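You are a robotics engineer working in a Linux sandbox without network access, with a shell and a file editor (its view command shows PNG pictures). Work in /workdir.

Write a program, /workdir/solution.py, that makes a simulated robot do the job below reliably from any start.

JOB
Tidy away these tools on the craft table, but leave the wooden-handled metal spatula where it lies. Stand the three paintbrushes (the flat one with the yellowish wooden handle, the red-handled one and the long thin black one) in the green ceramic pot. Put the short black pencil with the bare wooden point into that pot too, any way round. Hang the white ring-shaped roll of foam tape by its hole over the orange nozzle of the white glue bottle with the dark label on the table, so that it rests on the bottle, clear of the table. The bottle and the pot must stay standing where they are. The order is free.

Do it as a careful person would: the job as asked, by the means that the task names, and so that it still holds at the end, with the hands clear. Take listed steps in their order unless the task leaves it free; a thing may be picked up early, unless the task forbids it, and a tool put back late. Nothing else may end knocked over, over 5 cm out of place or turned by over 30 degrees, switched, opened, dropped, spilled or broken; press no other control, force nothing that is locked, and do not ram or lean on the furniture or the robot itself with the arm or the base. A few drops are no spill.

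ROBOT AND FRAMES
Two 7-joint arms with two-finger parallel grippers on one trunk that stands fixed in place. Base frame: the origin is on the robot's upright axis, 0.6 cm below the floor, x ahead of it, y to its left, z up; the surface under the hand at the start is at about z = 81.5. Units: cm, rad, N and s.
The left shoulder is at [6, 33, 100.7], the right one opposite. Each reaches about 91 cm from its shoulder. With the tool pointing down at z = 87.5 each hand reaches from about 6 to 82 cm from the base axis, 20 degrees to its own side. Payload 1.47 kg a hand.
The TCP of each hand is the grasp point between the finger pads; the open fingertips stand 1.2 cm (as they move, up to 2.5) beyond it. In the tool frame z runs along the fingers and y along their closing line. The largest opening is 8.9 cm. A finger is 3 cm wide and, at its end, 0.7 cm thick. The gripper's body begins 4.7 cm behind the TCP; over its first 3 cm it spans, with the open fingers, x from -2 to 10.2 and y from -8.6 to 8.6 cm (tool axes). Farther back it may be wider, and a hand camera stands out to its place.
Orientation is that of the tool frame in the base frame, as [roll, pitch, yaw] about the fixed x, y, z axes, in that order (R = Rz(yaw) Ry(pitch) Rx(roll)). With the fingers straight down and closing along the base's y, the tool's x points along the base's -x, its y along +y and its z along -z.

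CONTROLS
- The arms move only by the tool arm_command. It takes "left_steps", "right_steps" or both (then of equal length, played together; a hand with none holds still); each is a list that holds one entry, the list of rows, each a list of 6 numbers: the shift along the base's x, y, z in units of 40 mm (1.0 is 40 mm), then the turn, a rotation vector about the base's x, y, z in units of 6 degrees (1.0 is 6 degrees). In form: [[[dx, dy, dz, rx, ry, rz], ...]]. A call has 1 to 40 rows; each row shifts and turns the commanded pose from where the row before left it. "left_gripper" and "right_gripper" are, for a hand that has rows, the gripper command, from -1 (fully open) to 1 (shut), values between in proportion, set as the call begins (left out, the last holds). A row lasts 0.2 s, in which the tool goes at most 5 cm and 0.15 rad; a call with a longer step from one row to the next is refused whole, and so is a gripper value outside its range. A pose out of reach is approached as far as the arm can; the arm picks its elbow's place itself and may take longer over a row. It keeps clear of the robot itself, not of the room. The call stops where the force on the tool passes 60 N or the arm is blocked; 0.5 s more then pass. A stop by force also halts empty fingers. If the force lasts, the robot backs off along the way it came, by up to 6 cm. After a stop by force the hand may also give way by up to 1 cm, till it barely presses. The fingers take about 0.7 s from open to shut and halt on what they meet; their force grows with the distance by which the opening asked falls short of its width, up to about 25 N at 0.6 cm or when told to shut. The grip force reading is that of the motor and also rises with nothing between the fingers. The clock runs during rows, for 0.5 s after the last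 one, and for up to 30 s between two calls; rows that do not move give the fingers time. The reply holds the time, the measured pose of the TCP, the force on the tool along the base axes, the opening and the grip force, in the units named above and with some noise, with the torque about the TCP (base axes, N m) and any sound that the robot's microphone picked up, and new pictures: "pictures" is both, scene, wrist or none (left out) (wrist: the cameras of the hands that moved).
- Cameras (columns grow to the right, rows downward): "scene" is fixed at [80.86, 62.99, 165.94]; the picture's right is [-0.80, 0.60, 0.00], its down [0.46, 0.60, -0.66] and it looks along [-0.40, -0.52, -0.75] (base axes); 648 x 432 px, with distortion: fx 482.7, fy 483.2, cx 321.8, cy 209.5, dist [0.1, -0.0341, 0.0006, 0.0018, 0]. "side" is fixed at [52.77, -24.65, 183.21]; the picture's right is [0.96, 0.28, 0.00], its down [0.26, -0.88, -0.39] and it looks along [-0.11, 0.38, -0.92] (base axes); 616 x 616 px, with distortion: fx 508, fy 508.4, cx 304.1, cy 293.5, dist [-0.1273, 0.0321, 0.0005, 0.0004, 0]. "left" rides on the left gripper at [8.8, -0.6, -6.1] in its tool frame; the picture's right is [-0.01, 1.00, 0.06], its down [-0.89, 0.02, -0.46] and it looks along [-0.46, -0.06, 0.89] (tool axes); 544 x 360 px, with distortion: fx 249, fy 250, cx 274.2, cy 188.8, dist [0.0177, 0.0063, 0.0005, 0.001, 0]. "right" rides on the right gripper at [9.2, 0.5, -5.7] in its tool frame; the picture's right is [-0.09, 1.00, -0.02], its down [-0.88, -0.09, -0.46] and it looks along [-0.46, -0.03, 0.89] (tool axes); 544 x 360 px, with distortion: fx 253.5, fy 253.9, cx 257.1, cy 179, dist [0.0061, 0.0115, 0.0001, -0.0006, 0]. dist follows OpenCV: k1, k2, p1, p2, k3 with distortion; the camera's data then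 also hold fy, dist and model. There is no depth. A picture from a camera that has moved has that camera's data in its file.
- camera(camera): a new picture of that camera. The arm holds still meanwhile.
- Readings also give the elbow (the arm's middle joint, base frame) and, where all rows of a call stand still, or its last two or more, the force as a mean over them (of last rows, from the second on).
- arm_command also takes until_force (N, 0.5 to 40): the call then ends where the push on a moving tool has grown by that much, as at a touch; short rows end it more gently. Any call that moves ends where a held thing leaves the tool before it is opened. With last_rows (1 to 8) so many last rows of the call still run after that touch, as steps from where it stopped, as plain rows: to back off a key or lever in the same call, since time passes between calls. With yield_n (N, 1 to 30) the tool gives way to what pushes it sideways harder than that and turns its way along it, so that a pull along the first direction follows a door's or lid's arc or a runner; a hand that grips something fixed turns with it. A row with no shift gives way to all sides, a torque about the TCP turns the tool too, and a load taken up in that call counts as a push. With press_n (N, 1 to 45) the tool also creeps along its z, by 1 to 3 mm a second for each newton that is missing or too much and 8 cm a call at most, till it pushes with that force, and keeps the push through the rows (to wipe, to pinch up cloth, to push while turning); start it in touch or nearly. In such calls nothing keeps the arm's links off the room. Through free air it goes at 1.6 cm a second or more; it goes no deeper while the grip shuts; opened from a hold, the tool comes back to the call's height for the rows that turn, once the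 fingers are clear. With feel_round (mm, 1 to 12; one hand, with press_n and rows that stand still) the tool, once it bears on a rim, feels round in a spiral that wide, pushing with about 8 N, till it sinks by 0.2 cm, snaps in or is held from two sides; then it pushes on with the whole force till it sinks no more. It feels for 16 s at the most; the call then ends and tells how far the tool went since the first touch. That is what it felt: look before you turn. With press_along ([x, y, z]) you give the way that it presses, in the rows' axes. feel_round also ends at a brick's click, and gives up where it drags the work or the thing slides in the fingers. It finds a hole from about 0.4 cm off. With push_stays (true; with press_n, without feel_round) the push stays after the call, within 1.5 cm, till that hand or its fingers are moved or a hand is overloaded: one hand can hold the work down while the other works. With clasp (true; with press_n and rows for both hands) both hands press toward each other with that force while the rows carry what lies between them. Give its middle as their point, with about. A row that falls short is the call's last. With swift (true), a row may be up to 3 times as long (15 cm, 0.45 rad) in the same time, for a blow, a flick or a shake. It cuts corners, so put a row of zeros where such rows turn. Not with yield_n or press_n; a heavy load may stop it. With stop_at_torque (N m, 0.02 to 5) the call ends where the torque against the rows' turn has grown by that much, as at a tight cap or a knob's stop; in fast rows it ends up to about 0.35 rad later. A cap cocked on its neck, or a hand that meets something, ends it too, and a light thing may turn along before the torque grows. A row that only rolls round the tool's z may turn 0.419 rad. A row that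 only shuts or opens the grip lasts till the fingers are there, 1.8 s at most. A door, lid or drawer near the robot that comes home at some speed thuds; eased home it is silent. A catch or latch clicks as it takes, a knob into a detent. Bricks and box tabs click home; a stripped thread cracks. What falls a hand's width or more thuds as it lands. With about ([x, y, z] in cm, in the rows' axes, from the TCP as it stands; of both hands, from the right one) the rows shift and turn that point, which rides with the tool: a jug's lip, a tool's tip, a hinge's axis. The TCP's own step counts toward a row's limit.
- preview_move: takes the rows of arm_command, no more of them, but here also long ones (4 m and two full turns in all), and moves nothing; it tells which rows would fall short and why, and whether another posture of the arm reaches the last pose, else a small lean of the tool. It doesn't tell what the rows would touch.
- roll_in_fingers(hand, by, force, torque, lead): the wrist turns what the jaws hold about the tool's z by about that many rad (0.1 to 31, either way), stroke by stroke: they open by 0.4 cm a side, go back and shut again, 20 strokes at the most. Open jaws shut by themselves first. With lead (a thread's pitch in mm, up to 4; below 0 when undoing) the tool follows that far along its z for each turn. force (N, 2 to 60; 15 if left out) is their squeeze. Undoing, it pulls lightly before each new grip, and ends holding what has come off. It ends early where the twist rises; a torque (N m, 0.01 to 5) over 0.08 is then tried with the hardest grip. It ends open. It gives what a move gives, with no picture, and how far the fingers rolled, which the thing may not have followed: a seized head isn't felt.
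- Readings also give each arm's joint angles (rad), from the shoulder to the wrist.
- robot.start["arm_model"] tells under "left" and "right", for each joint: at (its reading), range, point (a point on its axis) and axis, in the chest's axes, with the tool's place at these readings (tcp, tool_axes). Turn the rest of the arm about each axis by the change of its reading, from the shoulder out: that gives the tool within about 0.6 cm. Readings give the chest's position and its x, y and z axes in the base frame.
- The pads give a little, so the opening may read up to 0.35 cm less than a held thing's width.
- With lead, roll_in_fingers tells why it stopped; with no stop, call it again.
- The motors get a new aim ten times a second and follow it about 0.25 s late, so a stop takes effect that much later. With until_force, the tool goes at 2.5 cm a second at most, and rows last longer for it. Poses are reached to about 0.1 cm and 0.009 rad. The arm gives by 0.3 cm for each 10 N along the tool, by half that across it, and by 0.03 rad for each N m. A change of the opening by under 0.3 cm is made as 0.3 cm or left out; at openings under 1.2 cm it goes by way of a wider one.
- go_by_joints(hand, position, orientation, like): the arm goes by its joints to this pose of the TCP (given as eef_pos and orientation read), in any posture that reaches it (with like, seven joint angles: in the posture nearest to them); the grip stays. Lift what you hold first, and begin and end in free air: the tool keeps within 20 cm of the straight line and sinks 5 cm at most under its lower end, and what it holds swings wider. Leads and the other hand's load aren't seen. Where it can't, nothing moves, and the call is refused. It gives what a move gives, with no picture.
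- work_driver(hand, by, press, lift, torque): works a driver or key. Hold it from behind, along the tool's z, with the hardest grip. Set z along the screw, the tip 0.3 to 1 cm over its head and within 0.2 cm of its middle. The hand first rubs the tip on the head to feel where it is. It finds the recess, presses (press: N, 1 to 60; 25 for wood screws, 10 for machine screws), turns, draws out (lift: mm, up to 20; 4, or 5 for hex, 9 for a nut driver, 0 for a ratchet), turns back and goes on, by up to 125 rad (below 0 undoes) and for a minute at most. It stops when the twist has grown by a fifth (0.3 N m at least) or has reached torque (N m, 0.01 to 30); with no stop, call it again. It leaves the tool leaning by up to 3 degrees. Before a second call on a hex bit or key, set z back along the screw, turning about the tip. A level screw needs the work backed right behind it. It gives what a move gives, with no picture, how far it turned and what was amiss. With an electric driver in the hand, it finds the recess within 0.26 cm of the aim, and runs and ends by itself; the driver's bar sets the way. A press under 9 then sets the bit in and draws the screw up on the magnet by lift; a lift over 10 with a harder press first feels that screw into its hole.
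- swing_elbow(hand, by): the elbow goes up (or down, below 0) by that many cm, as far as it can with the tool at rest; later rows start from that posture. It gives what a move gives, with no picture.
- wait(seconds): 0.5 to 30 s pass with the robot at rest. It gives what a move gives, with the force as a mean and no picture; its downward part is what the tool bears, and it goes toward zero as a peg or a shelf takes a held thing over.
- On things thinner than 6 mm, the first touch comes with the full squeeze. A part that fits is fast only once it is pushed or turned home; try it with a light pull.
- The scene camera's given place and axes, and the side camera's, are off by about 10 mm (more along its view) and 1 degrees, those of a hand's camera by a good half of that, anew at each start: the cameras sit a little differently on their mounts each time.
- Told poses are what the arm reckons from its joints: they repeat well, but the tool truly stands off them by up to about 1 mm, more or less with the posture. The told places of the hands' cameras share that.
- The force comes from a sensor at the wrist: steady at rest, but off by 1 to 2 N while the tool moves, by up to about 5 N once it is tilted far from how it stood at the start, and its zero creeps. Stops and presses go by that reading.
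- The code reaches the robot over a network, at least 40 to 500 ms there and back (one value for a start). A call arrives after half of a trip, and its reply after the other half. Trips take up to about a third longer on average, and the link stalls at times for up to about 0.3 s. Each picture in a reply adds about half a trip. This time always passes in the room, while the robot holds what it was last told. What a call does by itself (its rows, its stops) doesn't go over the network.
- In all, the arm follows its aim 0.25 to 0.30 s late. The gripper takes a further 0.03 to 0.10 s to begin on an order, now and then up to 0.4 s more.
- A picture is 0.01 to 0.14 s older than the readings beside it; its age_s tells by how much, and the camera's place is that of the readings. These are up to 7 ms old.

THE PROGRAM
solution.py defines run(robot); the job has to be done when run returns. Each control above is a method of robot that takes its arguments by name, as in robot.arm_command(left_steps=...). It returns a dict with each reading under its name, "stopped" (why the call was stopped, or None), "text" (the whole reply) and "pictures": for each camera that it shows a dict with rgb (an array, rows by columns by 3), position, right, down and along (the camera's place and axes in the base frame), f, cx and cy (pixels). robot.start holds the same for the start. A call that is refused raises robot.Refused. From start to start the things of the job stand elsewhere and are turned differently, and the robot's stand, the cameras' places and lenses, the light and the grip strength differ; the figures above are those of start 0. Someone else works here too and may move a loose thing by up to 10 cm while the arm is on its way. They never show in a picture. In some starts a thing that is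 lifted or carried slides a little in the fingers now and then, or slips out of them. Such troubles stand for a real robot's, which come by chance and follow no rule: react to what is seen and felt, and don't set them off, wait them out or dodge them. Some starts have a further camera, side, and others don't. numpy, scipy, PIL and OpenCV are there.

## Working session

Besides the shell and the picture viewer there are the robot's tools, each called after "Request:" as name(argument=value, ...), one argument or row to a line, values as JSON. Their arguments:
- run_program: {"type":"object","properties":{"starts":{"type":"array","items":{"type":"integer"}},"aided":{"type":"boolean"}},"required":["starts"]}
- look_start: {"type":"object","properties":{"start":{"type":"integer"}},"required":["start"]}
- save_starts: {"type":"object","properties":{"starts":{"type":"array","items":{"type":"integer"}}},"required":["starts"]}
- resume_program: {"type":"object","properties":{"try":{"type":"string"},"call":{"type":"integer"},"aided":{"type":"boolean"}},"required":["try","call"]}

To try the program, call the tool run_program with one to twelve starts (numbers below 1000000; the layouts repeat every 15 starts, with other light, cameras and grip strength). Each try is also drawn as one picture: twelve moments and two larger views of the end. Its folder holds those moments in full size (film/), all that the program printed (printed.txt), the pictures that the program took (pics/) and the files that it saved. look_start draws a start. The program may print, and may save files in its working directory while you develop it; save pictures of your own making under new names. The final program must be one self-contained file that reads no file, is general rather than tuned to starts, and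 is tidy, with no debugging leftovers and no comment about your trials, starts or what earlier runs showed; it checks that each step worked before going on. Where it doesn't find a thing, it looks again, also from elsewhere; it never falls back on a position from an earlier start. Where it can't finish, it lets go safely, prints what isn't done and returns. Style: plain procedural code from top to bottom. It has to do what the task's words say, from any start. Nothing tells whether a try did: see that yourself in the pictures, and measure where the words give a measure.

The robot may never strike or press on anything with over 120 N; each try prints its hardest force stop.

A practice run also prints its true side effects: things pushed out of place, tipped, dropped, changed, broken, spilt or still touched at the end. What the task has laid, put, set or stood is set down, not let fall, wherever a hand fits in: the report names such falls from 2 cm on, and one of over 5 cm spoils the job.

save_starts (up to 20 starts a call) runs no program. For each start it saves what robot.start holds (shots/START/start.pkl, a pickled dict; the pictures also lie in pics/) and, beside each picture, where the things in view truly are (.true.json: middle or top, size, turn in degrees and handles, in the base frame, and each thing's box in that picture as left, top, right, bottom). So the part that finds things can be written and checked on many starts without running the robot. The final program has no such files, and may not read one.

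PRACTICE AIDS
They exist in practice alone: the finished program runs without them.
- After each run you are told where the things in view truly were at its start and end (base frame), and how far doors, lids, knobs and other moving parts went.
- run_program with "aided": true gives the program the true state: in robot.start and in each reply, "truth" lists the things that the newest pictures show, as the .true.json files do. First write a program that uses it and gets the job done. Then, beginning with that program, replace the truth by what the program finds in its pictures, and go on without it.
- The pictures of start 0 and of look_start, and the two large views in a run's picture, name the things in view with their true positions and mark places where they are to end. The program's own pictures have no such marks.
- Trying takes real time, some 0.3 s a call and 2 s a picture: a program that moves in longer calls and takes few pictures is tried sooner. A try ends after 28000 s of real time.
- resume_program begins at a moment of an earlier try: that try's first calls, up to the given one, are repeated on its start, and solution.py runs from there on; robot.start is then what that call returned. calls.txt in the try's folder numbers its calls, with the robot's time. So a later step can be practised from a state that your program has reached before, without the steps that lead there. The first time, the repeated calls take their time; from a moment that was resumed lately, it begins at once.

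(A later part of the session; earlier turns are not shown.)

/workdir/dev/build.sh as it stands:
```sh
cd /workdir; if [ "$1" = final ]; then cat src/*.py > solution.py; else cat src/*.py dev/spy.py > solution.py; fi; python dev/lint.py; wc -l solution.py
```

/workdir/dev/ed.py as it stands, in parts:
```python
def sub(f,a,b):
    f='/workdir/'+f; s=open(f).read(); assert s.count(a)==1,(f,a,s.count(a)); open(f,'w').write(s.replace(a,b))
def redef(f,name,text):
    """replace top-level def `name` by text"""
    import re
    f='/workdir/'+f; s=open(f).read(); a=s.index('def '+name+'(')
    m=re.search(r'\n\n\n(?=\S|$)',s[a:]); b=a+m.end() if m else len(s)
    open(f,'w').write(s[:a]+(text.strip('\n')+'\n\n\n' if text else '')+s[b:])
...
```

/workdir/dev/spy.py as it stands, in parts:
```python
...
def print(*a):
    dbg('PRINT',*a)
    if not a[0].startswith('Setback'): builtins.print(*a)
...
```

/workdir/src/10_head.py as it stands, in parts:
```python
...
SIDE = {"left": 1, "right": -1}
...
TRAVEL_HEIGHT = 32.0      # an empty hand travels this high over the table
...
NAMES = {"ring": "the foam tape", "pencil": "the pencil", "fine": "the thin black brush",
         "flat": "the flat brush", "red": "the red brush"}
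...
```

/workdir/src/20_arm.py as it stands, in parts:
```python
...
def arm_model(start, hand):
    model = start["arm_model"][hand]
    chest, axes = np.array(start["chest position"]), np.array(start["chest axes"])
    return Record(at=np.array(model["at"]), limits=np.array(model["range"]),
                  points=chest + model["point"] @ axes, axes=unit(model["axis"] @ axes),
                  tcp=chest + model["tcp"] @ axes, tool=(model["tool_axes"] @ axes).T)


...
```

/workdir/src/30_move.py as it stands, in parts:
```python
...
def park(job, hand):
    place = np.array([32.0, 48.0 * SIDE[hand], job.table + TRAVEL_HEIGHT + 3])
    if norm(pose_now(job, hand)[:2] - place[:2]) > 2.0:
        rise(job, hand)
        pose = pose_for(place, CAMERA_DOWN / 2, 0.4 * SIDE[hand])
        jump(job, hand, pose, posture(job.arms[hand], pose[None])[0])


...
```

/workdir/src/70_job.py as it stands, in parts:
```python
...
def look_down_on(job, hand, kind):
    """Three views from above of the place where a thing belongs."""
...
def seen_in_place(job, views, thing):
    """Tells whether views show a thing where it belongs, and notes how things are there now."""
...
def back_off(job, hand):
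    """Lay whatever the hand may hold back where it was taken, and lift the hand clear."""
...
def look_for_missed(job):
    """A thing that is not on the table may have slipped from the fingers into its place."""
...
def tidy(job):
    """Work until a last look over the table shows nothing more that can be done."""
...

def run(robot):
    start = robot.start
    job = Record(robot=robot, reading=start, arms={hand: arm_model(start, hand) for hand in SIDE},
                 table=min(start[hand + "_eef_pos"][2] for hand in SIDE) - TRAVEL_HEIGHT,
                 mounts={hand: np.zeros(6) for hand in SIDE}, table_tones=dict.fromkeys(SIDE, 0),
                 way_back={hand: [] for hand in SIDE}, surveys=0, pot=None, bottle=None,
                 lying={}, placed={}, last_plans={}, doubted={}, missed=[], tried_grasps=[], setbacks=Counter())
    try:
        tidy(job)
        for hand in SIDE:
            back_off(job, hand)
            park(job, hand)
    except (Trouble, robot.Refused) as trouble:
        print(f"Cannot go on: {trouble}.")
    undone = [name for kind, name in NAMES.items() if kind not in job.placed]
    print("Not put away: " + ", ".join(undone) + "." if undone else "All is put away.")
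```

```bash
cd /workdir/dev && cat ed.py && python3 - <<'EOF'
from ed import *
redef(J,'reseat_ring','')
redef(J,'look_for_missed','''def look_for_missed(job):
    """A thing that is not on the table may have slipped from the fingers into its place."""
    for kind in job.missed:
        plan = job.last_plans.get(kind)
        if plan and seen_in_place(job, look_down_on(job, plan.hand, kind), plan.held):
            print(f"Not set down, but fallen into its place: {NAMES[kind]}.")
        else:
            job.setbacks[kind] += 3
''')
EOF
sed -i "/spy('reseat_ring'/d" spy.py; cd ..; sh dev/build.sh; grep -n -B6 -A6 "^def put_away" src/70_job.py
```

```text
def sub(f,a,b):
    f='/workdir/'+f; s=open(f).read(); assert s.count(a)==1,(f,a,s.count(a)); open(f,'w').write(s.replace(a,b))
def redef(f,name,text):
    """replace top-level def `name` by text"""
    import re
    f='/workdir/'+f; s=open(f).read(); a=s.index('def '+name+'(')
    m=re.search(r'\n\n\n(?=\S|$)',s[a:]); b=a+m.end() if m else len(s)
    open(f,'w').write(s[:a]+(text.strip('\n')+'\n\n\n' if text else '')+s[b:])
H,A,M,S,F,P,J=['src/'+n for n in ('10_head.py','20_arm.py','30_move.py','40_see.py','50_find.py','60_plan.py','70_job.py')]
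1569 solution.py
247-        move(job, hand, [drawn_back(pose)], 2.0)
248-    elif pose[2] < job.table + HOVER:
249-        move(job, hand, [shifted(pose, HOVER * UP)], 2.5)
250-    rise(job, hand)
251-
252-
253:def put_away(job, thing):
254-    """One try at a thing. Afterwards it is noted as placed or as lying, or else must be looked for."""
255-    kind = thing.kind
256-    job.least_room = 0.5 - 0.12 * job.setbacks[kind]
257-    plan = ring_plan(job, thing) if kind == "ring" else rod_plan(job, thing)
258-    if not plan:
259-        job.lying[kind] = thing
```

```bash
cd /workdir && cat src/40_see.py src/50_find.py
```

```text
# ---------------------------------------------------------------- cameras

def mounted(view, mount):
    """Correct a view's place and axes by how its camera truly sits (shift and turn)."""
    view.axes = Rotation.from_rotvec(mount[3:]).as_matrix() @ view.told_axes
    view.place = view.told_place + mount[:3] @ view.told_axes
    return view


def make_view(job, hand, picture):
    """A picture with its camera. Its tones are in logs: lightness, red over green and
    green over blue, with a fourth layer that is zero where the hand is in the way."""
    red, green, blue = cv2.split(np.log(cv2.GaussianBlur(np.float32(picture["rgb"]), (3, 3), 0.6) + 8))
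    lens = np.array([[picture["f"], 0.0, picture["cx"]],
                     [0.0, picture.get("fy", picture["f"]), picture["cy"]], [0.0, 0.0, 1.0]])
    view = Record(hand=hand, rgb=picture["rgb"], lens=lens,
                  distortion=np.array(picture.get("dist", np.zeros(5)), dtype=float),
                  told_place=np.array(picture["position"]),
                  told_axes=np.array([picture["right"], picture["down"], picture["along"]]),
                  tones=np.dstack([(red + green + blue) / 3, red - green, green - blue,
                                   np.ones_like(red)]) - job.table_tones[hand])
    pose, inner = pose_now(job, hand), opening_now(job, hand) / 2
    finger = [(inner - 0.1, 2.6), (inner + 1.2, 2.6), (inner - 0.1, -2.0), (inner + 1.8, -2.0)]
    link = [(inner, -0.7), (inner + 2.8, -0.7), (0.0, -4.0), (inner + 6.5, -4.5)]
    solids = [[(x, side * y, z) for x in (-1.7, 1.7) for y, z in part]
              for part in (finger, link) for side in (-1, 1)]
    solids.append(list(itertools.product((-3.0, 3.0), (-6.0, 6.0), (-4.5, -6.0))))
    return without(mounted(view, job.mounts[hand]), [in_base(pose, np.array(solid)) for solid in solids])


def project(view, points):
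    seen = ((points - view.place) @ view.axes.T).astype(np.float32)
    x, y = (seen[..., axis] / np.maximum(seen[..., 2], 0.5) for axis in (0, 1))
    k1, k2, p1, p2, k3 = view.distortion.tolist()
    square = np.minimum(x * x + y * y, 2.5)
    grow = 1 + square * (k1 + square * (k2 + square * k3)) + 2 * (p1 * y + p2 * x)
    bent = np.stack([x * grow + p2 * square, y * grow + p1 * square], axis=-1)
    return (bent * view.lens.diagonal()[:2] + view.lens[:2, 2]).astype(np.float32)


def sight_lines(view, pixels):
    """Directions of pixels in the camera's own axes."""
    flat = cv2.undistortPoints(np.float64(pixels).reshape(-1, 1, 2), view.lens, view.distortion)
    return np.insert(flat.reshape(-1, 2), 2, 1.0, axis=1)


def on_level(view, lines, height):
    """Where sight lines meet a level plane."""
    lines = lines @ view.axes
    return view.place + lines * ((height - view.place[2]) / np.minimum(lines[:, 2], -1e-3))[:, None]


def without(view, solids):
    """The view with the outlines of some convex solids blanked."""
    tones = view.tones.copy()
    for corners in solids:
        cv2.fillConvexPoly(tones, cv2.convexHull(np.int32(project(view, corners))), 0)
    return altered(view, tones=tones)


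def look_up(image, pixels):
    values = cv2.remap(image, np.float32(pixels).reshape(len(pixels), -1, 2), None, cv2.INTER_LINEAR)
    return values.reshape(*pixels.shape[:-1], -1)


def mean_tones(sums):
    return sums[..., :3] / np.where(sums[..., 3:] > 1e-4, sums[..., 3:], np.float32("nan"))


def tone_sums(views, points):
    return sum(look_up(view.tones, project(view, points))
               * np.float32(40 / norm(points - view.place))[..., None] ** 6 for view in views)


def reader_of(views):
    """A function that tells the tones at points, near views counting most; NaN where unseen."""
    return lambda points: mean_tones(tone_sums(views, points))


def shared_marks(views):
    """For each pair of views that overlap, their sight lines to the same marks."""
    finder = cv2.SIFT_create(900, contrastThreshold=0.02, enable_precise_upscale=True)
    seen = []
    for view in views:
        marks, looks = finder.detectAndCompute(cv2.cvtColor(view.rgb, cv2.COLOR_RGB2GRAY), None)
        if len(marks) > 20:
            seen.append((view, sight_lines(view, [mark.pt for mark in marks]), looks))
    shared = []
    for (one, lines, looks), (other, other_lines, other_looks) in itertools.combinations(seen, 2):
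        pairs = np.array([(best.queryIdx, best.trainIdx)
                          for best, second in cv2.BFMatcher().knnMatch(looks, other_looks, 2)
                          if best.distance < 0.75 * second.distance])
        if len(pairs) >= 10:
            shared.append((one, lines[pairs[:, 0]], other, other_lines[pairs[:, 1]]))
    return shared


def calibrate(job, views):
    """Find the table's height and the cameras' mounts from the grain of the table top."""
    def gaps(pair, height):
        return (on_level(*pair[:2], height) - on_level(*pair[2:], height))[:, :2]

    def misses(guess):
        job.table, job.mounts = guess[0], {"left": guess[1:7], "right": guess[7:]}
        for view in views:
            mounted(view, job.mounts[view.hand])
        return np.vstack([gaps(pair, job.table) for pair in level])

    def errors(guess, weights):
        return np.append(misses(guess) * weights[:, None], guess[1:] / np.repeat([0.5, 0.01] * 2, 3))

    shared = shared_marks(views)
    height = max(job.table + np.arange(-30.0, 15.0, 0.5),
                 key=lambda z: sum(np.sum(norm(gaps(pair, z)) < 1.0) for pair in shared))
    level = [(pair[0], pair[1][near], pair[2], pair[3][near]) for pair in shared
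             for near in [norm(gaps(pair, height)) < 4.0] if near.sum() >= 10]
    if not level:
        raise Trouble("the table top was not recognised")
    guess = np.append(height, np.zeros(12))
    for play in (2.0, 1.0, 0.5, 0.25, 0.15, 0.1, 0.1, 0.1):
        guess = least_squares(errors, guess, args=[1 / np.hypot(play, norm(misses(guess)))], x_scale="jac").x
    misses(guess)


def balance(job, views):
    """Take all tones against that of the blue-grey table top, as each camera shows it."""
    for hand in SIDE:
        own = [view for view in views if view.hand == hand]
        tones = np.concatenate([cv2.blur(view.tones, (5, 5))[::5, ::5].reshape(-1, 4) for view in own])
        tones = tones[tones[:, 3] > 0.99]
        bluer = tones[warmth(tones) < np.percentile(warmth(tones), 45)]
        table_tone = np.median(bluer, axis=0) * np.float32([1, 1, 1, 0])
        job.table_tones[hand] = job.table_tones[hand] + table_tone
        for view in own:
            view.tones -= table_tone * view.tones[..., 3:]


def warmth(tones):
    return tones[..., 1] + tones[..., 2]


# ---------------------------------------------------------------- finding things
#
# Things are recognised as stripes whose tone differs from that on both their flanks.

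def peaks(points, values, least, most):
    """The points at which a map of values has its highest local peaks."""
    rows, columns = np.nonzero((values == ndimage.maximum_filter(values, 7)) & (values > least))
    return points[rows, columns][np.argsort(-values[rows, columns])[:most]]


def climb(score, start, steps):
    """The nearest peak of a score."""
    simplex = np.vstack([start, start + np.diag(steps)])
    options = {"initial_simplex": simplex, "xatol": 0.005, "fatol": 1e-3}
    return minimize(lambda guess: -score(guess), start, method="Nelder-Mead", options=options).x


def likeliest(things, least):
    return max((thing for thing in things if thing.likeness > least),
               key=lambda thing: thing.likeness, default=None)


def stripes(read, middles, across, widths, tints):
    """How many times their tints stripes show against their flanks, and their likeness (0 to 1)."""
    def both_sides(share, more):
        step = (share * widths + more)[..., None] * across
        return read(middles - step)[..., 1:], read(middles + step)[..., 1:]

    inside = sum(both_sides(0.12, 0.0) + both_sides(0.35, 0.0)) / 4
    near, far = both_sides(0.5, 0.2), both_sides(0.5, 0.6)
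    left, right = (near[0] + far[0]) / 2, (near[1] + far[1]) / 2
    more_alike = np.isnan(right[..., 0]) | (np.sum((left - right) * tints, axis=-1) > 0)
    contrast = inside - np.where(more_alike[..., None], left, right)
    gain = np.sum(contrast * tints, axis=-1) / norm(tints) ** 2
    off_hue = norm(contrast - gain[..., None] * tints) / (0.3 * norm(tints) + 0.012)
    alike = np.exp(-np.log(np.maximum(gain, 1e-3)) ** 4 - off_hue ** 2)
    on_table = np.exp(-(np.fmin(*map(norm, far)) / (0.3 * norm(tints) + 0.07)) ** 4)
    return gain, UNSEEN + np.nan_to_num(on_table * (alike - UNSEEN))


def strength(gain):
    """A score that peaks where supposed stripes lie right on true ones."""
    return np.tanh(np.nan_to_num(gain, nan=0.5) / 2).mean(axis=-1)


def rod_stripes(read, kind, points, axes, across, length):
    """The stripes (rod, part, station) of supposed rods, with one more part beyond each end."""
    parts = RODS[kind].parts
    first, beyond = parts[0][0], 1.8 / length
    parts = [(first - beyond, first, *parts[0][2:]), *parts, (1.0, 1.0 + beyond, *parts[-1][2:])]
    starts, ends, widths, tints = map(np.float32, zip(*parts))
    along = length * np.linspace(starts, ends, 13)[1::2].T
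    return stripes(read, points[:, None, None] + along[..., None] * axes[:, None, None],
                   across[:, None, None], widths[:, None], tints[:, None])


def brush_solids(job):
    """Convex outlines of the brushes in the pot."""
    return [np.vstack([brush.point + along * brush.axis + 1.5 * circle(8) for along in (0, brush.length + 1)])
            for brush in standing_brushes(job)]


def upright_solids(job):
    """Convex outlines of the pot, of what stands in it and of the bottle."""
    deep, tall = job.pot.top[2] - job.table, job.bottle.top[2] - job.table
    shapes = [(job.pot.top, [(0.0, job.pot.radius + 0.2), (deep, job.pot.radius)]),
              (job.bottle.top, [(0.0, 0.05 * tall), (0.4 * tall, 0.2 * tall), (tall, 0.15 * tall)])]
    return brush_solids(job) + [np.vstack([top - below * UP + radius * circle(16) for below, radius in rims])
                                for top, rims in shapes]


def table_map(job, views, low, high, height=0.42):
    """What lies on the table, as seen from straight above."""
    step = 0.15
    points = level_grid(low, high, step, job.table + height)
    sums = tone_sums((without(view, upright_solids(job)) for view in views), points)
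    return Record(points=points, step=step, tones=np.nan_to_num(mean_tones(sums)),
                  read=lambda at: mean_tones(look_up(sums, (at - points[0, 0])[..., 1::-1] / step)))


def rod_candidates(job, chart, kind, expected):
    """Try where the rod is expected, and each yellowish spot as its bristles or point."""
    model, height = RODS[kind], chart.points[0, 0, 2]
    length = model.length * (job.pot.top[2] - job.table)

    def supposed(guesses):
        axes = heading(guesses[:, 2] / length)
        points = np.insert(guesses[:, :2], 2, height, axis=1) - axes * length / 2
        return rod_stripes(chart.read, kind, points, axes, np.cross(UP, axes), length)

    def likeness(guesses):
        gain, alike = (np.nan_to_num(values, nan=1.0).mean(axis=2) for values in supposed(guesses))
        even = np.clip(gain[:, 1:-1].min(axis=1) / np.maximum(0.55 * gain.max(axis=1), 0.1), 0.7, 1)
        too_long = np.maximum(alike[:, 0], alike[:, -1])
        return np.prod(alike[:, 1:-1], axis=1) ** (1 / len(model.parts)) * even * (1 - 0.6 * too_long ** 2)

    def fit(guess):
        parts = strength(supposed(guess[None])[0][0])
        return parts[1:-1].sum() - 0.7 * (parts[0] + parts[-1])

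    disc = cv2.getStructuringElement(cv2.MORPH_ELLIPSE, (23, 23))
    spots = cv2.GaussianBlur(cv2.morphologyEx(chart.tones[..., 2], cv2.MORPH_TOPHAT, disc), (0, 0), 2.5)
    angles, tried = np.arange(-PI, PI, 0.5 / length), []
    for spot in peaks(chart.points, spots, 0.05, 600):
        guesses = spot + (0.5 - model.spot) * length * heading(angles)
        guesses[:, 2] = angles * length
        scores = likeness(guesses)
        tried.append((scores.max(), *guesses[scores.argmax()]))
    if expected:
        tried.append((1.0, *outline(expected).mean(axis=0)[:2], bearing(expected.axis) * length))
    for _, *guess in sorted(tried)[-8:]:
        guess = climb(fit, np.array(guess), [0.3, 0.3, 0.5])
        axis = heading(guess[2] / length)
        middle = np.append(guess[:2], job.table + model.width / 2)
        yield Record(kind=kind, point=middle - axis * length / 2, axis=axis, length=length,
                     width=model.width, likeness=likeness(guess[None])[0])


def whiteness(tones):
    return np.clip(tones[..., 0], -0.1, 0.8) + 5 * (0.12 - np.minimum(norm(tones[..., 1:] - WHITE), 0.15))


def ring_candidates(job, chart):
    """Try each place with a white wall round a darker middle as the ring."""
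    height, radius = chart.points[0, 0, 2], RING_SIZE * (job.bottle.top[2] - job.table)
    apart = norm(np.dstack(np.mgrid[-35:36, -35:36])) * chart.step / radius
    wall, hole = (apart > RING_HOLE) & (apart < 1), apart < RING_HOLE
    ringed = cv2.filter2D(whiteness(chart.tones), -1, wall / wall.sum() - hole / hole.sum())

    def white_at(guess, shares):
        rounds = guess[2] * np.array(shares)[:, None, None] * circle(60)
        return whiteness(chart.read(np.append(guess[:2], height) + rounds)).mean(axis=0)

    def fit(guess):
        return np.nan_to_num(white_at(guess, [0.71, 0.76, 0.81, 0.89, 0.94, 0.99])
                             - white_at(guess, [0.56, 0.61, 0.66, 1.04, 1.09, 1.14]), nan=0.6).mean()

    for spot in peaks(chart.points, ringed, 0.3, 10):
        guess = climb(fit, np.append(spot[:2], radius), [0.2] * 3)
        lighter = white_at(guess, [0.83]) - np.fmax(white_at(guess, [0.4]), white_at(guess, [1.25]))
        if abs(guess[2] / radius - 1) < 0.12:
            yield Record(kind="ring", point=np.append(guess[:2], job.table), axis=UP, radius=guess[2],
                         likeness=np.nan_to_num(np.clip(lighter / 0.7, 0, 1), nan=UNSEEN).mean())


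def find_lying(job, chart, kind, least, expected=None):
    """The likeliest sighting of a thing on the table; less evidence will do where it is expected."""
    def is_another(thing):
        return any(np.median(distance_from(other, outline(thing))) < 0.2 for other in job.lying.values())

    things = list(ring_candidates(job, chart) if kind == "ring" else rod_candidates(job, chart, kind, expected))
    for thing in things:
        if expected and displacement(thing, expected) < 1.0:
            thing.likeness += 0.25
    return likeliest(itertools.filterfalse(is_another, things), least)


def fit_pot(job, views, spot, sizes):
    """The light rim round a green inside, near a spot."""
    read = reader_of(views)

    def rim(guesses):
        inside, top, outside = (read(guesses[:, None, :3] + share * guesses[:, None, 3:] * circle(32))
                                for share in (0.76, 0.935, 1.13))
        lighter = np.tanh(3 * (top[..., 0] - np.maximum(inside[..., 0], outside[..., 0])))
        green = np.exp(-(norm(inside[..., 1:] - GREEN) / 0.15) ** 4)
        return np.nan_to_num(green * (0.2 + 0.8 * lighter)).mean(axis=1)

    x, y, deep = np.meshgrid(np.arange(-3, 3.1, 0.3), np.arange(-3, 3.1, 0.3), sizes)
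    guesses = np.stack([spot[0] + x, spot[1] + y, job.table + deep, POT_SIZE * deep], -1).reshape(-1, 4)
    guess = climb(lambda guess: rim(guess[None])[0], guesses[rim(guesses).argmax()], [0.1] * 4)
    return Record(top=guess[:3], radius=guess[3], inner=0.87 * guess[3], likeness=rim(guess[None])[0])


def find_pot(job, views):
    points = level_grid(*WORKSPACE, 0.5, job.table + 9.5)
    green = np.float32(norm(reader_of(views)(points)[..., 1:] - GREEN) < 0.12)
    spots = peaks(points, cv2.GaussianBlur(green, (0, 0), 4), 0.2, 4)
    return likeliest([fit_pot(job, views, spot, np.arange(8.0, 11.6, 0.35)) for spot in spots], 0.45)


def yellowness(views, points):
    """How yellow points look in at least four fifths of the views that see them."""
    yellow = np.sort([mean_tones(tone_sums([view], points))[..., 2] for view in views], axis=0)
    count = np.isfinite(yellow).sum(axis=0)
    return np.where(count >= 3, np.take_along_axis(yellow, count[None] // 5, axis=0)[0], 0.0)


def find_bottle(job, views):
    """The bottle's cap and nozzle are where, high over the table, the views agree on orange."""
    points = np.array([level_grid(*WORKSPACE, 0.7, job.table + up) for up in np.arange(11, 17.5, 0.8)])
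    yellow = ndimage.uniform_filter(yellowness(views, points), 2)
    spot = points[np.unravel_index(yellow.argmax(), yellow.shape)]
    points = spot + np.moveaxis(np.mgrid[-2.5:2.5:0.125, -2.5:2.5:0.125, -4:6:0.125], 0, -1)
    cap = points[yellowness(views, points) > 0.45]
    if not 6.0 < len(cap) * 0.125 ** 3 < 70.0:
        return None
    middle = cap.mean(axis=0)
    return Record(top=np.append(middle[:2], job.table + (middle[2] - job.table) / CAP_LEVEL))


def change_along(rod, before, after):
    """Over how many cm of a lying rod's line two views differ, where the second is steep enough."""
    line = rod.point + 0.1 * UP + np.arange(-6.0, rod.length + 6.0, 0.25)[:, None] * rod.axis
    old, new = (stripes(reader_of([view]), line, np.cross(UP, rod.axis), np.array(rod.width),
                        np.array(BLACK))[0] for view in (before, after))
    changed = np.abs(np.log(np.maximum(new, 0.3) / np.maximum(old, 0.3))) > 0.85
    steep = unit(after.place - line)[:, 2] > 0.48
    return 0.25 * ndimage.binary_opening(changed & steep, np.ones(4)).sum()


def find_ring_near(views, ring, play):
    """The place, within some play, where the greatest share of a level ring shows white."""
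    points = ring.point + play * level_grid((-1.0, -1.0), (1.1, 1.1), 0.125, 0.0).reshape(-1, 3)
    middles, shares = points[:, None] + 0.6 * UP, []
    for view in views:
        wall, outside = (whiteness(reader_of([view])(middles + share * ring.radius * circle(48)))
                         for share in (0.84, 1.35))
        seen = np.maximum(np.isfinite(wall).sum(axis=1), 20)
        shares.append(np.sum((wall > 0.3) & ~(outside > wall), axis=1) / seen)
    share = np.min(shares, axis=0)
    return altered(ring, point=points[share > share.max() - 0.05].mean(axis=0), likeness=share.max())


def find_standing(job, views, rod):
    """The likeliest way in which a rod leans in the pot."""
    pot, parts = job.pot, RODS[rod.kind].parts
    along = rod.length * np.concatenate([np.linspace(*part[:2], 13)[1::2] for part in parts])
    widths, tints = (np.repeat([part[column] for part in parts], 6, axis=0) for column in (2, 3))
    lean_height = min(pot.top[2], job.table + 0.75 * rod.length)

    def supposed(guesses):
        feet = np.insert(guesses[:, :2], 2, job.table + 0.6, axis=1)
        return feet, unit(np.insert(guesses[:, 2:], 2, lean_height, axis=1) - feet)

    def unlike(tones):
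        off_tint = norm(tones[..., 1:] - 1.35 * tints)
        return np.where((tints == BLACK).all(axis=1), 0.3 * off_tint + 0.15 * tones[..., 0], off_tint)

    def likeness(guesses):
        feet, axes = supposed(guesses)
        line, shown = feet[:, None] + along[:, None] * axes[:, None], []
        for view in views:
            across = unit(np.cross(axes[:, None], line - view.place))
            left, *inside, right = (unlike(reader_of([view])(line + step[:, None] * across))
                                    for step in (-widths / 2 - 0.3, -widths / 4, widths / 4, widths / 2 + 0.3))
            shown.append(np.tanh((np.fmin(left, right) - sum(inside) / 2) / norm(tints)))
        return np.nan_to_num(shown)[..., 6:].mean(axis=(0, 2))

    wall = (pot.inner - rod.width / 2) * circle(72)[:, :2]
    guesses = np.tile(pot.top[:2], 2) + [[*(foot * share), *top] for foot in wall[::3] for top in wall
                                         for share in (0.4, 0.95) if foot @ top < 0]
    guess = climb(lambda guess: likeness(guess[None])[0], guesses[likeness(guesses).argmax()], [0.2] * 4)
    (foot,), (axis,) = supposed(guess[None])
    return altered(rod, point=foot, axis=axis, likeness=likeness(guess[None])[0])


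def change_beside_hand(poses, views, opening):
    """Above zero where two views from one place differ; about zero on the hand that they show."""
    change = (views[0].tones - views[1].tones)[..., :3] * np.float32([3, 6, 6])
    change = 2 * np.tanh(norm(change - np.median(change, axis=(0, 1)))) - 1
    for pose, ball in itertools.product(poses, hand_balls(opening)):
        place = in_base(pose, ball[:3])
        size = (ball[3] + 0.5) * views[0].lens[0, 0] / norm(place - views[0].place)
        cv2.circle(change, np.int32(project(views[0], place)), int(size), -0.1, cv2.FILLED)
    return change


def find_held(held, poses, views):
    """How a rod sits in the fingers, from two side views between which the hand has stepped."""
    change = change_beside_hand(poses, views, held.width)
    free_length = ([0.0, 0.0, 2.0] - held.point) @ held.axis
    turns, shifts = np.mgrid[-1.2:1.21:0.015, -0.6:0.61:0.15].reshape(2, -1)
    axes = Rotation.from_rotvec(turns[:, None] * [0.0, 1.0, 0.0]).apply(held.axis)
    roots = held.point + free_length * held.axis + shifts[:, None] * np.cross(axes, [0.0, 1.0, 0.0])
    lines = roots[:, None] - np.arange(2.0, free_length + 4.0, 0.2)[:, None] * axes[:, None]
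    shown = np.array([look_up(change, project(views[0], in_base(pose, lines)))[..., 0] for pose in poses])
    lengths = 0.1 * np.cumsum(shown.sum(axis=0), axis=1) - 0.3 * np.abs(shifts)[:, None]
    best, end = np.unravel_index(lengths.argmax(), lengths.shape)
    return altered(held, point=lines[best, end] + 0.2 * axes[best], axis=axes[best],
                   likeness=lengths.max() / (free_length - 2.0))


def map_clutter(job, chart):
    """Maps of the distances from the table's edge, from its covered and from its bulky patches."""
    points = level_grid(*WORKSPACE, 0.5, job.table)
    tones = cv2.medianBlur(np.nan_to_num(chart.read(points), nan=1.0), 3)
    bare = (norm(tones[..., 1:]) < 0.1) & (tones[..., 0] < 0.7)
    patches = ndimage.label(ndimage.binary_opening(bare, iterations=3))[0]
    largest = patches == np.bincount(patches.ravel())[1:].argmax() + 1
    top = cv2.fillConvexPoly(np.zeros(bare.shape, np.uint8), cv2.convexHull(cv2.findNonZero(np.uint8(largest))), 1)
    edge = ndimage.distance_transform_edt(top) / 2
    covered = ndimage.binary_opening(~bare & (edge > 2.0), np.ones((2, 2)))
    for thing in job.lying.values():
        covered &= distance_from(thing, points) > 1.5
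    for upright in (job.pot, job.bottle):
        covered &= norm((points - upright.top)[..., :2]) > 6.0
    bulky = ndimage.binary_opening(covered, np.ones((6, 6)))
    return Record(edge=edge, covered=ndimage.distance_transform_edt(~covered) / 2,
                  bulky=ndimage.distance_transform_edt(~bulky) / 2)
```

```bash
cd /workdir/dev && python3 - <<'EOF'
from ed import *
sub(J,'Not set down, but fallen into its place: {NAMES[kind]}.','Found in its place, where it may have fallen: {NAMES[kind]}.')
s=open('/workdir/'+J).read()
s=s[:s.index('def run(robot):')]+'''def clear_hands(job):
    """Leave both hands empty and away from the things."""
    for _, hand in itertools.product(range(3), SIDE):
        try:
            back_off(job, hand)
            park(job, hand)
        except (Trouble, job.robot.Refused) as trouble:
            print(f"Setback with clearing the {hand} hand: {trouble}.")


def run(robot):
    start = robot.start
    job = Record(
        robot=robot, reading=start, arms={hand: arm_model(start, hand) for hand in SIDE},
        table=min(start[hand + "_eef_pos"][2] for hand in SIDE) - TRAVEL_HEIGHT,   # until it is measured
        mounts={hand: np.zeros(6) for hand in SIDE}, table_tones=dict.fromkeys(SIDE, 0),
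        surveys=0, pot=None, bottle=None, maps=None,
        lying={}, placed={}, missed=[],           # things on the table, in their places, and not found
        way_back={hand: [] for hand in SIDE},     # to where a held thing was taken
        last_plans={}, tried_grasps=[], doubted={}, setbacks=Counter(), least_room=0.5)
    tidy(job)
    clear_hands(job)
    undone = [name for kind, name in NAMES.items() if kind not in job.placed]
    print("Not put away: " + ", ".join(undone) + "." if undone else "All is put away.")
'''
open('/workdir/'+J,'w').write(s)
EOF
cd ..; sh dev/build.sh
```

```text
1577 solution.py
```

Request:
run_program(
  starts=[177,178,179,180,181,182,183,184,185,186,187,188],
)

```text
start 177: the program ran to its end; ended at 555 s after 289 calls; force stops 0; side effects: none; picture: runs/032_start177/film.png
truly, at the start (base frame, cm): paste spatula middle [77.7, 4.6, 74.8], turned -153.0 degrees; flat paintbrush middle [61.9, -23.8, 74.6], turned -95.0 degrees; brush pot middle [44.1, -4.3, 78.6], turned 97.0 degrees; soft dusting brush middle [40.7, -18.5, 74.6], turned 6.0 degrees; fine paintbrush middle [75.9, 10.2, 74.4], turned 17.0 degrees; black pencil middle [40.6, -30.5, 74.5], turned -32.0 degrees; foam tape roll middle [56.3, 1.2, 74.5], turned -102.0 degrees; glue bottle middle [62.7, 19.6, 81.9], turned 74.0 degrees
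truly, at the end (base frame, cm): paste spatula middle [77.7, 4.6, 74.8], turned -153.0 degrees; flat paintbrush middle [46.2, -4.3, 82.9], turned -40.0 degrees; brush pot middle [44.1, -4.3, 78.6], turned 97.0 degrees; soft dusting brush middle [45.4, -5.2, 81.7], turned -23.0 degrees; fine paintbrush middle [45.5, -3.5, 82.4], turned -12.0 degrees; black pencil middle [44.1, -4.9, 78.0], turned -171.0 degrees; foam tape roll middle [62.8, 19.6, 84.2], turned -98.0 degrees; glue bottle middle [62.7, 19.6, 81.9], turned 74.0 degrees
All is put away.

start 178: the program ran to its end; ended at 1009 s after 489 calls; force stops 0; side effects: none; picture: runs/032_start178/film.png
truly, at the start (base frame, cm): paste spatula middle [77.4, 4.2, 74.6], turned -150.0 degrees; flat paintbrush middle [66.1, -22.8, 74.3], turned -76.0 degrees; brush pot middle [38.5, -4.0, 78.4], turned 168.0 degrees; soft dusting brush middle [50.9, -21.5, 74.4], turned -39.0 degrees; fine paintbrush middle [75.3, 9.6, 74.2], turned 20.0 degrees; black pencil middle [47.1, -2.4, 74.2], turned -19.0 degrees; foam tape roll middle [49.8, 16.0, 74.3], turned 31.0 degrees; glue bottle middle [54.7, 34.9, 82.1], turned 180.0 degrees
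truly, at the end (base frame, cm): paste spatula middle [77.4, 4.2, 74.6], turned -150.0 degrees; flat paintbrush middle [40.3, -5.3, 82.4], turned -60.0 degrees; brush pot middle [38.5, -4.0, 78.4], turned 168.0 degrees; soft dusting brush middle [39.1, -5.4, 81.5], turned -64.0 degrees; fine paintbrush middle [38.4, -5.7, 82.0], turned -63.0 degrees; black pencil middle [54.2, -10.0, 74.2], turned -180.0 degrees; foam tape roll middle [54.8, 35.0, 84.4], turned 61.0 degrees; glue bottle middle [54.7, 34.9, 82.1], turned 180.0 degrees
Not put away: the pencil.

start 179: the program ran to its end; ended at 503 s after 271 calls; force stops 0; side effects: none; picture: runs/032_start179/film.png
truly, at the start (base frame, cm): paste spatula middle [71.3, 11.8, 73.3], turned -144.0 degrees; flat paintbrush middle [61.0, -17.7, 73.1], turned -87.0 degrees; brush pot middle [50.0, -2.2, 77.0], turned 103.0 degrees; soft dusting brush middle [47.1, -26.8, 73.2], turned 139.0 degrees; fine paintbrush middle [68.8, 16.9, 72.9], turned 25.0 degrees; black pencil middle [51.7, -16.1, 73.0], turned -18.0 degrees; foam tape roll middle [44.9, 12.3, 73.0], turned 108.0 degrees; glue bottle middle [55.0, 18.7, 80.5], turned 59.0 degrees; paper hat cutout middle [60.0, 61.9, 72.7], turned 74.0 degrees; greeting card middle [59.9, 79.5, 72.7], turned -82.0 degrees; plywood sledge shape middle [63.6, 57.7, 72.9], turned 72.0 degrees; paper poinsettia middle [63.9, 58.0, 72.7], turned 65.0 degrees; paper poinsettia middle [65.4, 59.5, 72.7], turned -12.0 degrees; paper baubles cutout middle [65.1, 54.5, 72.8], turned -129.0 degrees; paper poinsettia middle [66.8, 57.5, 72.7], turned 1.0 degrees; fox card middle [56.0, 45.5, 72.7], turned 133.0 degrees
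truly, at the end (base frame, cm): paste spatula middle [71.3, 11.8, 73.3], turned -144.0 degrees; flat paintbrush middle [52.0, -1.8, 80.8], turned 5.0 degrees; brush pot middle [50.1, -2.2, 77.0], turned 103.0 degrees; soft dusting brush middle [51.5, -2.9, 80.1], turned 0.0 degrees; fine paintbrush middle [51.6, -0.9, 80.4], turned 9.0 degrees; black pencil middle [50.8, -2.6, 76.5], turned -109.0 degrees; foam tape roll middle [54.9, 18.4, 82.7], turned 139.0 degrees; glue bottle middle [55.0, 18.4, 80.5], turned 58.0 degrees; fox card middle [56.0, 45.5, 72.7], turned 133.0 degrees
All is put away.

start 180: the program ran to its end; ended at 585 s after 318 calls; force stops 0; side effects: none; picture: runs/032_start180/film.png
truly, at the start (base frame, cm): paste spatula middle [74.7, 19.0, 82.3], turned -140.0 degrees; flat paintbrush middle [38.5, -9.3, 81.9], turned 84.0 degrees; brush pot middle [57.5, -11.4, 86.4], turned 96.0 degrees; soft dusting brush middle [67.4, -13.7, 82.0], turned 102.0 degrees; fine paintbrush middle [71.4, 24.5, 81.8], turned 30.0 degrees; black pencil middle [54.6, 9.4, 81.8], turned -113.0 degrees; foam tape roll middle [47.6, 17.5, 81.9], turned 48.0 degrees; glue bottle middle [49.9, 43.0, 90.0], turned -149.0 degrees
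truly, at the end (base frame, cm): paste spatula middle [74.7, 19.0, 82.3], turned -140.0 degrees; flat paintbrush middle [59.6, -13.0, 90.7], turned -11.0 degrees; brush pot middle [57.6, -11.6, 86.4], turned 96.0 degrees; soft dusting brush middle [59.2, -11.7, 89.8], turned -6.0 degrees; fine paintbrush middle [59.8, -10.6, 90.3], turned -11.0 degrees; black pencil middle [57.6, -11.0, 85.7], turned 162.0 degrees; foam tape roll middle [49.9, 43.0, 92.4], turned 49.0 degrees; glue bottle middle [49.9, 42.9, 90.0], turned -149.0 degrees; paper hat cutout middle [53.4, 64.0, 81.6], turned 142.0 degrees; fox card middle [57.3, 60.2, 81.5], turned -34.0 degrees
All is put away.

start 181: the program ran to its end; ended at 499 s after 269 calls; force stops 0; side effects: none; picture: runs/032_start181/film.png
truly, at the start (base frame, cm): paste spatula middle [79.8, -0.8, 84.9], turned -153.0 degrees; flat paintbrush middle [38.5, -24.8, 84.6], turned 79.0 degrees; brush pot middle [38.9, 4.4, 89.2], turned 42.0 degrees; soft dusting brush middle [64.4, -32.8, 84.7], turned 87.0 degrees; fine paintbrush middle [77.9, 5.5, 84.5], turned 16.0 degrees; black pencil middle [61.9, -7.9, 84.5], turned 96.0 degrees; foam tape roll middle [53.0, -2.6, 84.6], turned 151.0 degrees; glue bottle middle [62.1, 10.0, 93.4], turned -74.0 degrees
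truly, at the end (base frame, cm): paste spatula middle [79.8, -0.8, 84.9], turned -153.0 degrees; flat paintbrush middle [39.5, 6.7, 93.6], turned 55.0 degrees; brush pot middle [38.9, 4.4, 89.2], turned 42.0 degrees; soft dusting brush middle [38.6, 5.1, 93.2], turned 116.0 degrees; fine paintbrush middle [36.7, 5.5, 93.2], turned 119.0 degrees; black pencil middle [38.8, 5.3, 88.6], turned 178.0 degrees; foam tape roll middle [62.1, 10.0, 96.0], turned 156.0 degrees; glue bottle middle [62.1, 10.0, 93.4], turned -74.0 degrees
All is put away.

start 182: the program ran to its end; ended at 564 s after 268 calls; force stops 0; side effects: none; picture: runs/032_start182/film.png
truly, at the start (base frame, cm): paste spatula middle [76.6, 2.5, 72.4], turned -152.0 degrees; flat paintbrush middle [37.6, -29.7, 72.1], turned 83.0 degrees; brush pot middle [55.5, -29.1, 76.1], turned -24.0 degrees; soft dusting brush middle [62.4, -21.5, 72.2], turned 84.0 degrees; fine paintbrush middle [74.7, 8.0, 72.0], turned 18.0 degrees; black pencil middle [42.9, -13.5, 72.0], turned 96.0 degrees; foam tape roll middle [58.6, 7.2, 72.1], turned -153.0 degrees; glue bottle middle [63.5, 18.6, 79.2], turned -162.0 degrees; sponge middle [69.1, -35.1, 73.2]; small sorting dish middle [71.1, -11.0, 72.9], turned -122.0 degrees; snow paint jar lid middle [79.9, -15.9, 77.5], turned -135.0 degrees
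truly, at the end (base frame, cm): paste spatula middle [76.6, 2.5, 72.4], turned -152.0 degrees; flat paintbrush middle [56.4, -27.2, 79.9], turned 52.0 degrees; brush pot middle [55.6, -29.1, 76.1], turned -24.0 degrees; soft dusting brush middle [57.0, -28.4, 79.2], turned 46.0 degrees; fine paintbrush middle [55.5, -31.3, 79.7], turned -50.0 degrees; black pencil middle [56.1, -28.4, 75.6], turned 136.0 degrees; foam tape roll middle [63.7, 18.5, 81.4], turned -142.0 degrees; glue bottle middle [63.6, 18.6, 79.2], turned -162.0 degrees
All is put away.

start 183: the program ran to its end; ended at 642 s after 293 calls; force stops 0; side effects: none; picture: runs/032_start183/film.png
truly, at the start (base frame, cm): paste spatula middle [76.5, -2.3, 85.9], turned -153.0 degrees; flat paintbrush middle [42.4, -34.7, 85.6], turned 77.0 degrees; brush pot middle [47.1, -7.2, 90.3], turned 143.0 degrees; soft dusting brush middle [60.1, -31.0, 85.7], turned -80.0 degrees; fine paintbrush middle [74.5, 4.0, 85.5], turned 16.0 degrees; black pencil middle [33.6, 1.2, 85.5], turned 4.0 degrees; foam tape roll middle [36.4, 11.4, 85.6], turned 0.0 degrees; glue bottle middle [49.2, 11.7, 94.1], turned -35.0 degrees
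truly, at the end (base frame, cm): paste spatula middle [76.5, -2.3, 85.9], turned -153.0 degrees; flat paintbrush middle [47.6, -4.9, 94.6], turned 71.0 degrees; brush pot middle [47.1, -7.2, 90.3], turned 143.0 degrees; soft dusting brush middle [48.6, -6.1, 93.9], turned 64.0 degrees; fine paintbrush middle [47.9, -9.6, 94.3], turned -33.0 degrees; black pencil middle [46.9, -6.4, 89.6], turned -175.0 degrees; foam tape roll middle [49.2, 11.6, 96.6], turned -11.0 degrees; glue bottle middle [49.2, 11.7, 94.1], turned -35.0 degrees
All is put away.

start 184: the program ran to its end; ended at 552 s after 313 calls; force stops 0; side effects: none; picture: runs/032_start184/film.png
truly, at the start (base frame, cm): paste spatula middle [72.7, -0.8, 75.7], turned -152.0 degrees; flat paintbrush middle [59.3, -30.4, 75.4], turned -82.0 degrees; brush pot middle [55.5, -4.8, 79.6], turned -22.0 degrees; soft dusting brush middle [37.4, -19.1, 75.5], turned -22.0 degrees; fine paintbrush middle [70.7, 4.9, 75.3], turned 18.0 degrees; black pencil middle [36.7, 8.8, 75.3], turned -172.0 degrees; foam tape roll middle [37.5, -2.8, 75.4], turned -178.0 degrees; glue bottle middle [46.3, 13.0, 83.0], turned 4.0 degrees
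truly, at the end (base frame, cm): paste spatula middle [72.7, -0.8, 75.7], turned -152.0 degrees; flat paintbrush middle [57.7, -5.3, 84.1], turned 36.0 degrees; brush pot middle [55.5, -4.8, 79.6], turned -22.0 degrees; soft dusting brush middle [56.9, -3.9, 82.9], turned 5.0 degrees; fine paintbrush middle [57.4, -4.7, 83.0], turned 12.0 degrees; black pencil middle [55.4, -4.8, 78.9], turned -176.0 degrees; foam tape roll middle [46.3, 13.1, 85.3], turned 180.0 degrees; glue bottle middle [46.3, 13.0, 83.0], turned 4.0 degrees
All is put away.

start 185: the program ran to its end; ended at 488 s after 265 calls; force stops 0; side effects: none; picture: runs/032_start185/film.png
truly, at the start (base frame, cm): paste spatula middle [84.6, 5.2, 80.7], turned -149.0 degrees; flat paintbrush middle [57.9, -19.6, 80.4], turned -109.0 degrees; brush pot middle [57.0, -5.0, 84.9], turned 170.0 degrees; soft dusting brush middle [71.9, -23.9, 80.5], turned -67.0 degrees; fine paintbrush middle [82.4, 11.1, 80.3], turned 20.0 degrees; black pencil middle [41.9, -18.4, 80.3], turned 106.0 degrees; foam tape roll middle [50.4, 3.1, 80.4], turned 92.0 degrees; glue bottle middle [53.7, 14.0, 88.3], turned -162.0 degrees
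truly, at the end (base frame, cm): paste spatula middle [84.6, 5.2, 80.7], turned -149.0 degrees; flat paintbrush middle [59.3, -4.4, 89.1], turned 6.0 degrees; brush pot middle [57.1, -5.0, 84.9], turned 170.0 degrees; soft dusting brush middle [58.7, -5.6, 88.3], turned 1.0 degrees; fine paintbrush middle [58.9, -3.5, 88.7], turned 3.0 degrees; black pencil middle [57.3, -4.6, 84.2], turned 135.0 degrees; foam tape roll middle [53.5, 13.9, 90.7], turned 158.0 degrees; glue bottle middle [53.5, 13.9, 88.3], turned -162.0 degrees
All is put away.

start 186: the program ran to its end; ended at 579 s after 312 calls; force stops 0; side effects: none; picture: runs/032_start186/film.png
truly, at the start (base frame, cm): paste spatula middle [73.2, 10.5, 74.1], turned -146.0 degrees; flat paintbrush middle [62.6, -20.0, 73.8], turned -96.0 degrees; brush pot middle [48.0, -15.3, 77.9], turned 118.0 degrees; soft dusting brush middle [35.6, -16.3, 73.9], turned 60.0 degrees; fine paintbrush middle [70.8, 15.8, 73.7], turned 23.0 degrees; black pencil middle [52.3, 7.0, 73.7], turned 72.0 degrees; foam tape roll middle [40.1, 7.2, 73.8], turned 90.0 degrees; glue bottle middle [48.7, 20.7, 81.2], turned -167.0 degrees; clear wrapper middle [64.9, 17.7, 74.0], its own corners [[61.8, 18.5, 73.4], [62.5, 15.7, 73.8], [67.6, 18.5, 73.4], [67.2, 19.3, 75.1]], 73% lying open; sponge middle [71.9, -24.0, 74.9]
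truly, at the end (base frame, cm): paste spatula middle [73.2, 10.5, 74.1], turned -146.0 degrees; flat paintbrush middle [50.1, -15.0, 81.9], turned -22.0 degrees; brush pot middle [47.9, -15.4, 77.9], turned 118.0 degrees; soft dusting brush middle [49.3, -16.1, 81.0], turned -17.0 degrees; fine paintbrush middle [49.3, -17.1, 81.8], turned -5.0 degrees; black pencil middle [47.9, -15.1, 77.2], turned 151.0 degrees; foam tape roll middle [48.8, 20.7, 83.4], turned 94.0 degrees; glue bottle middle [48.7, 20.7, 81.2], turned -167.0 degrees
All is put away.

start 187: the program ran to its end; ended at 521 s after 262 calls; force stops 0; side effects: none; picture: runs/032_start187/film.png
truly, at the start (base frame, cm): paste spatula middle [76.1, 9.2, 74.8], turned -147.0 degrees; flat paintbrush middle [64.1, -20.0, 74.5], turned -87.0 degrees; brush pot middle [57.0, -1.9, 78.6], turned -90.0 degrees; soft dusting brush middle [48.4, -11.8, 74.6], turned 82.0 degrees; fine paintbrush middle [73.8, 14.6, 74.4], turned 23.0 degrees; black pencil middle [41.4, -13.4, 74.4], turned 62.0 degrees; foam tape roll middle [48.1, 7.8, 74.5], turned 164.0 degrees; glue bottle middle [49.5, 15.4, 82.1], turned 19.0 degrees; small sorting dish middle [68.7, -6.8, 75.3], turned -74.0 degrees
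truly, at the end (base frame, cm): paste spatula middle [76.1, 9.2, 74.8], turned -147.0 degrees; flat paintbrush middle [58.5, -0.2, 82.7], turned 20.0 degrees; brush pot middle [57.0, -1.9, 78.6], turned -90.0 degrees; soft dusting brush middle [58.6, -1.7, 81.8], turned 20.0 degrees; fine paintbrush middle [59.0, -2.6, 82.2], turned 14.0 degrees; black pencil middle [56.8, -1.6, 78.0], turned -163.0 degrees; foam tape roll middle [49.6, 15.3, 84.4], turned 161.0 degrees; glue bottle middle [49.5, 15.4, 82.1], turned 19.0 degrees
All is put away.

start 188: the program ran to its end; ended at 451 s after 245 calls; force stops 0; side effects: none; picture: runs/032_start188/film.png
truly, at the start (base frame, cm): paste spatula middle [77.7, 8.6, 82.5], turned -146.0 degrees; flat paintbrush middle [65.1, -23.9, 82.3], turned -79.0 degrees; brush pot middle [53.9, -0.8, 86.8], turned 55.0 degrees; soft dusting brush middle [37.3, -27.2, 82.4], turned 54.0 degrees; fine paintbrush middle [75.0, 14.5, 82.1], turned 24.0 degrees; black pencil middle [48.4, -19.8, 82.2], turned -36.0 degrees; foam tape roll middle [40.3, 4.5, 82.3], turned 74.0 degrees; glue bottle middle [59.6, 23.0, 90.6], turned -143.0 degrees
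truly, at the end (base frame, cm): paste spatula middle [77.7, 8.6, 82.5], turned -146.0 degrees; flat paintbrush middle [56.3, -0.6, 91.0], turned -4.0 degrees; brush pot middle [54.0, -0.8, 86.8], turned 55.0 degrees; soft dusting brush middle [55.6, -1.9, 90.3], turned 4.0 degrees; fine paintbrush middle [55.9, 0.4, 90.6], turned 0.0 degrees; black pencil middle [54.3, -1.4, 86.0], turned -136.0 degrees; foam tape roll middle [59.9, 22.7, 93.0], turned 82.0 degrees; glue bottle middle [59.6, 23.0, 90.6], turned -143.0 degrees
All is put away.
```

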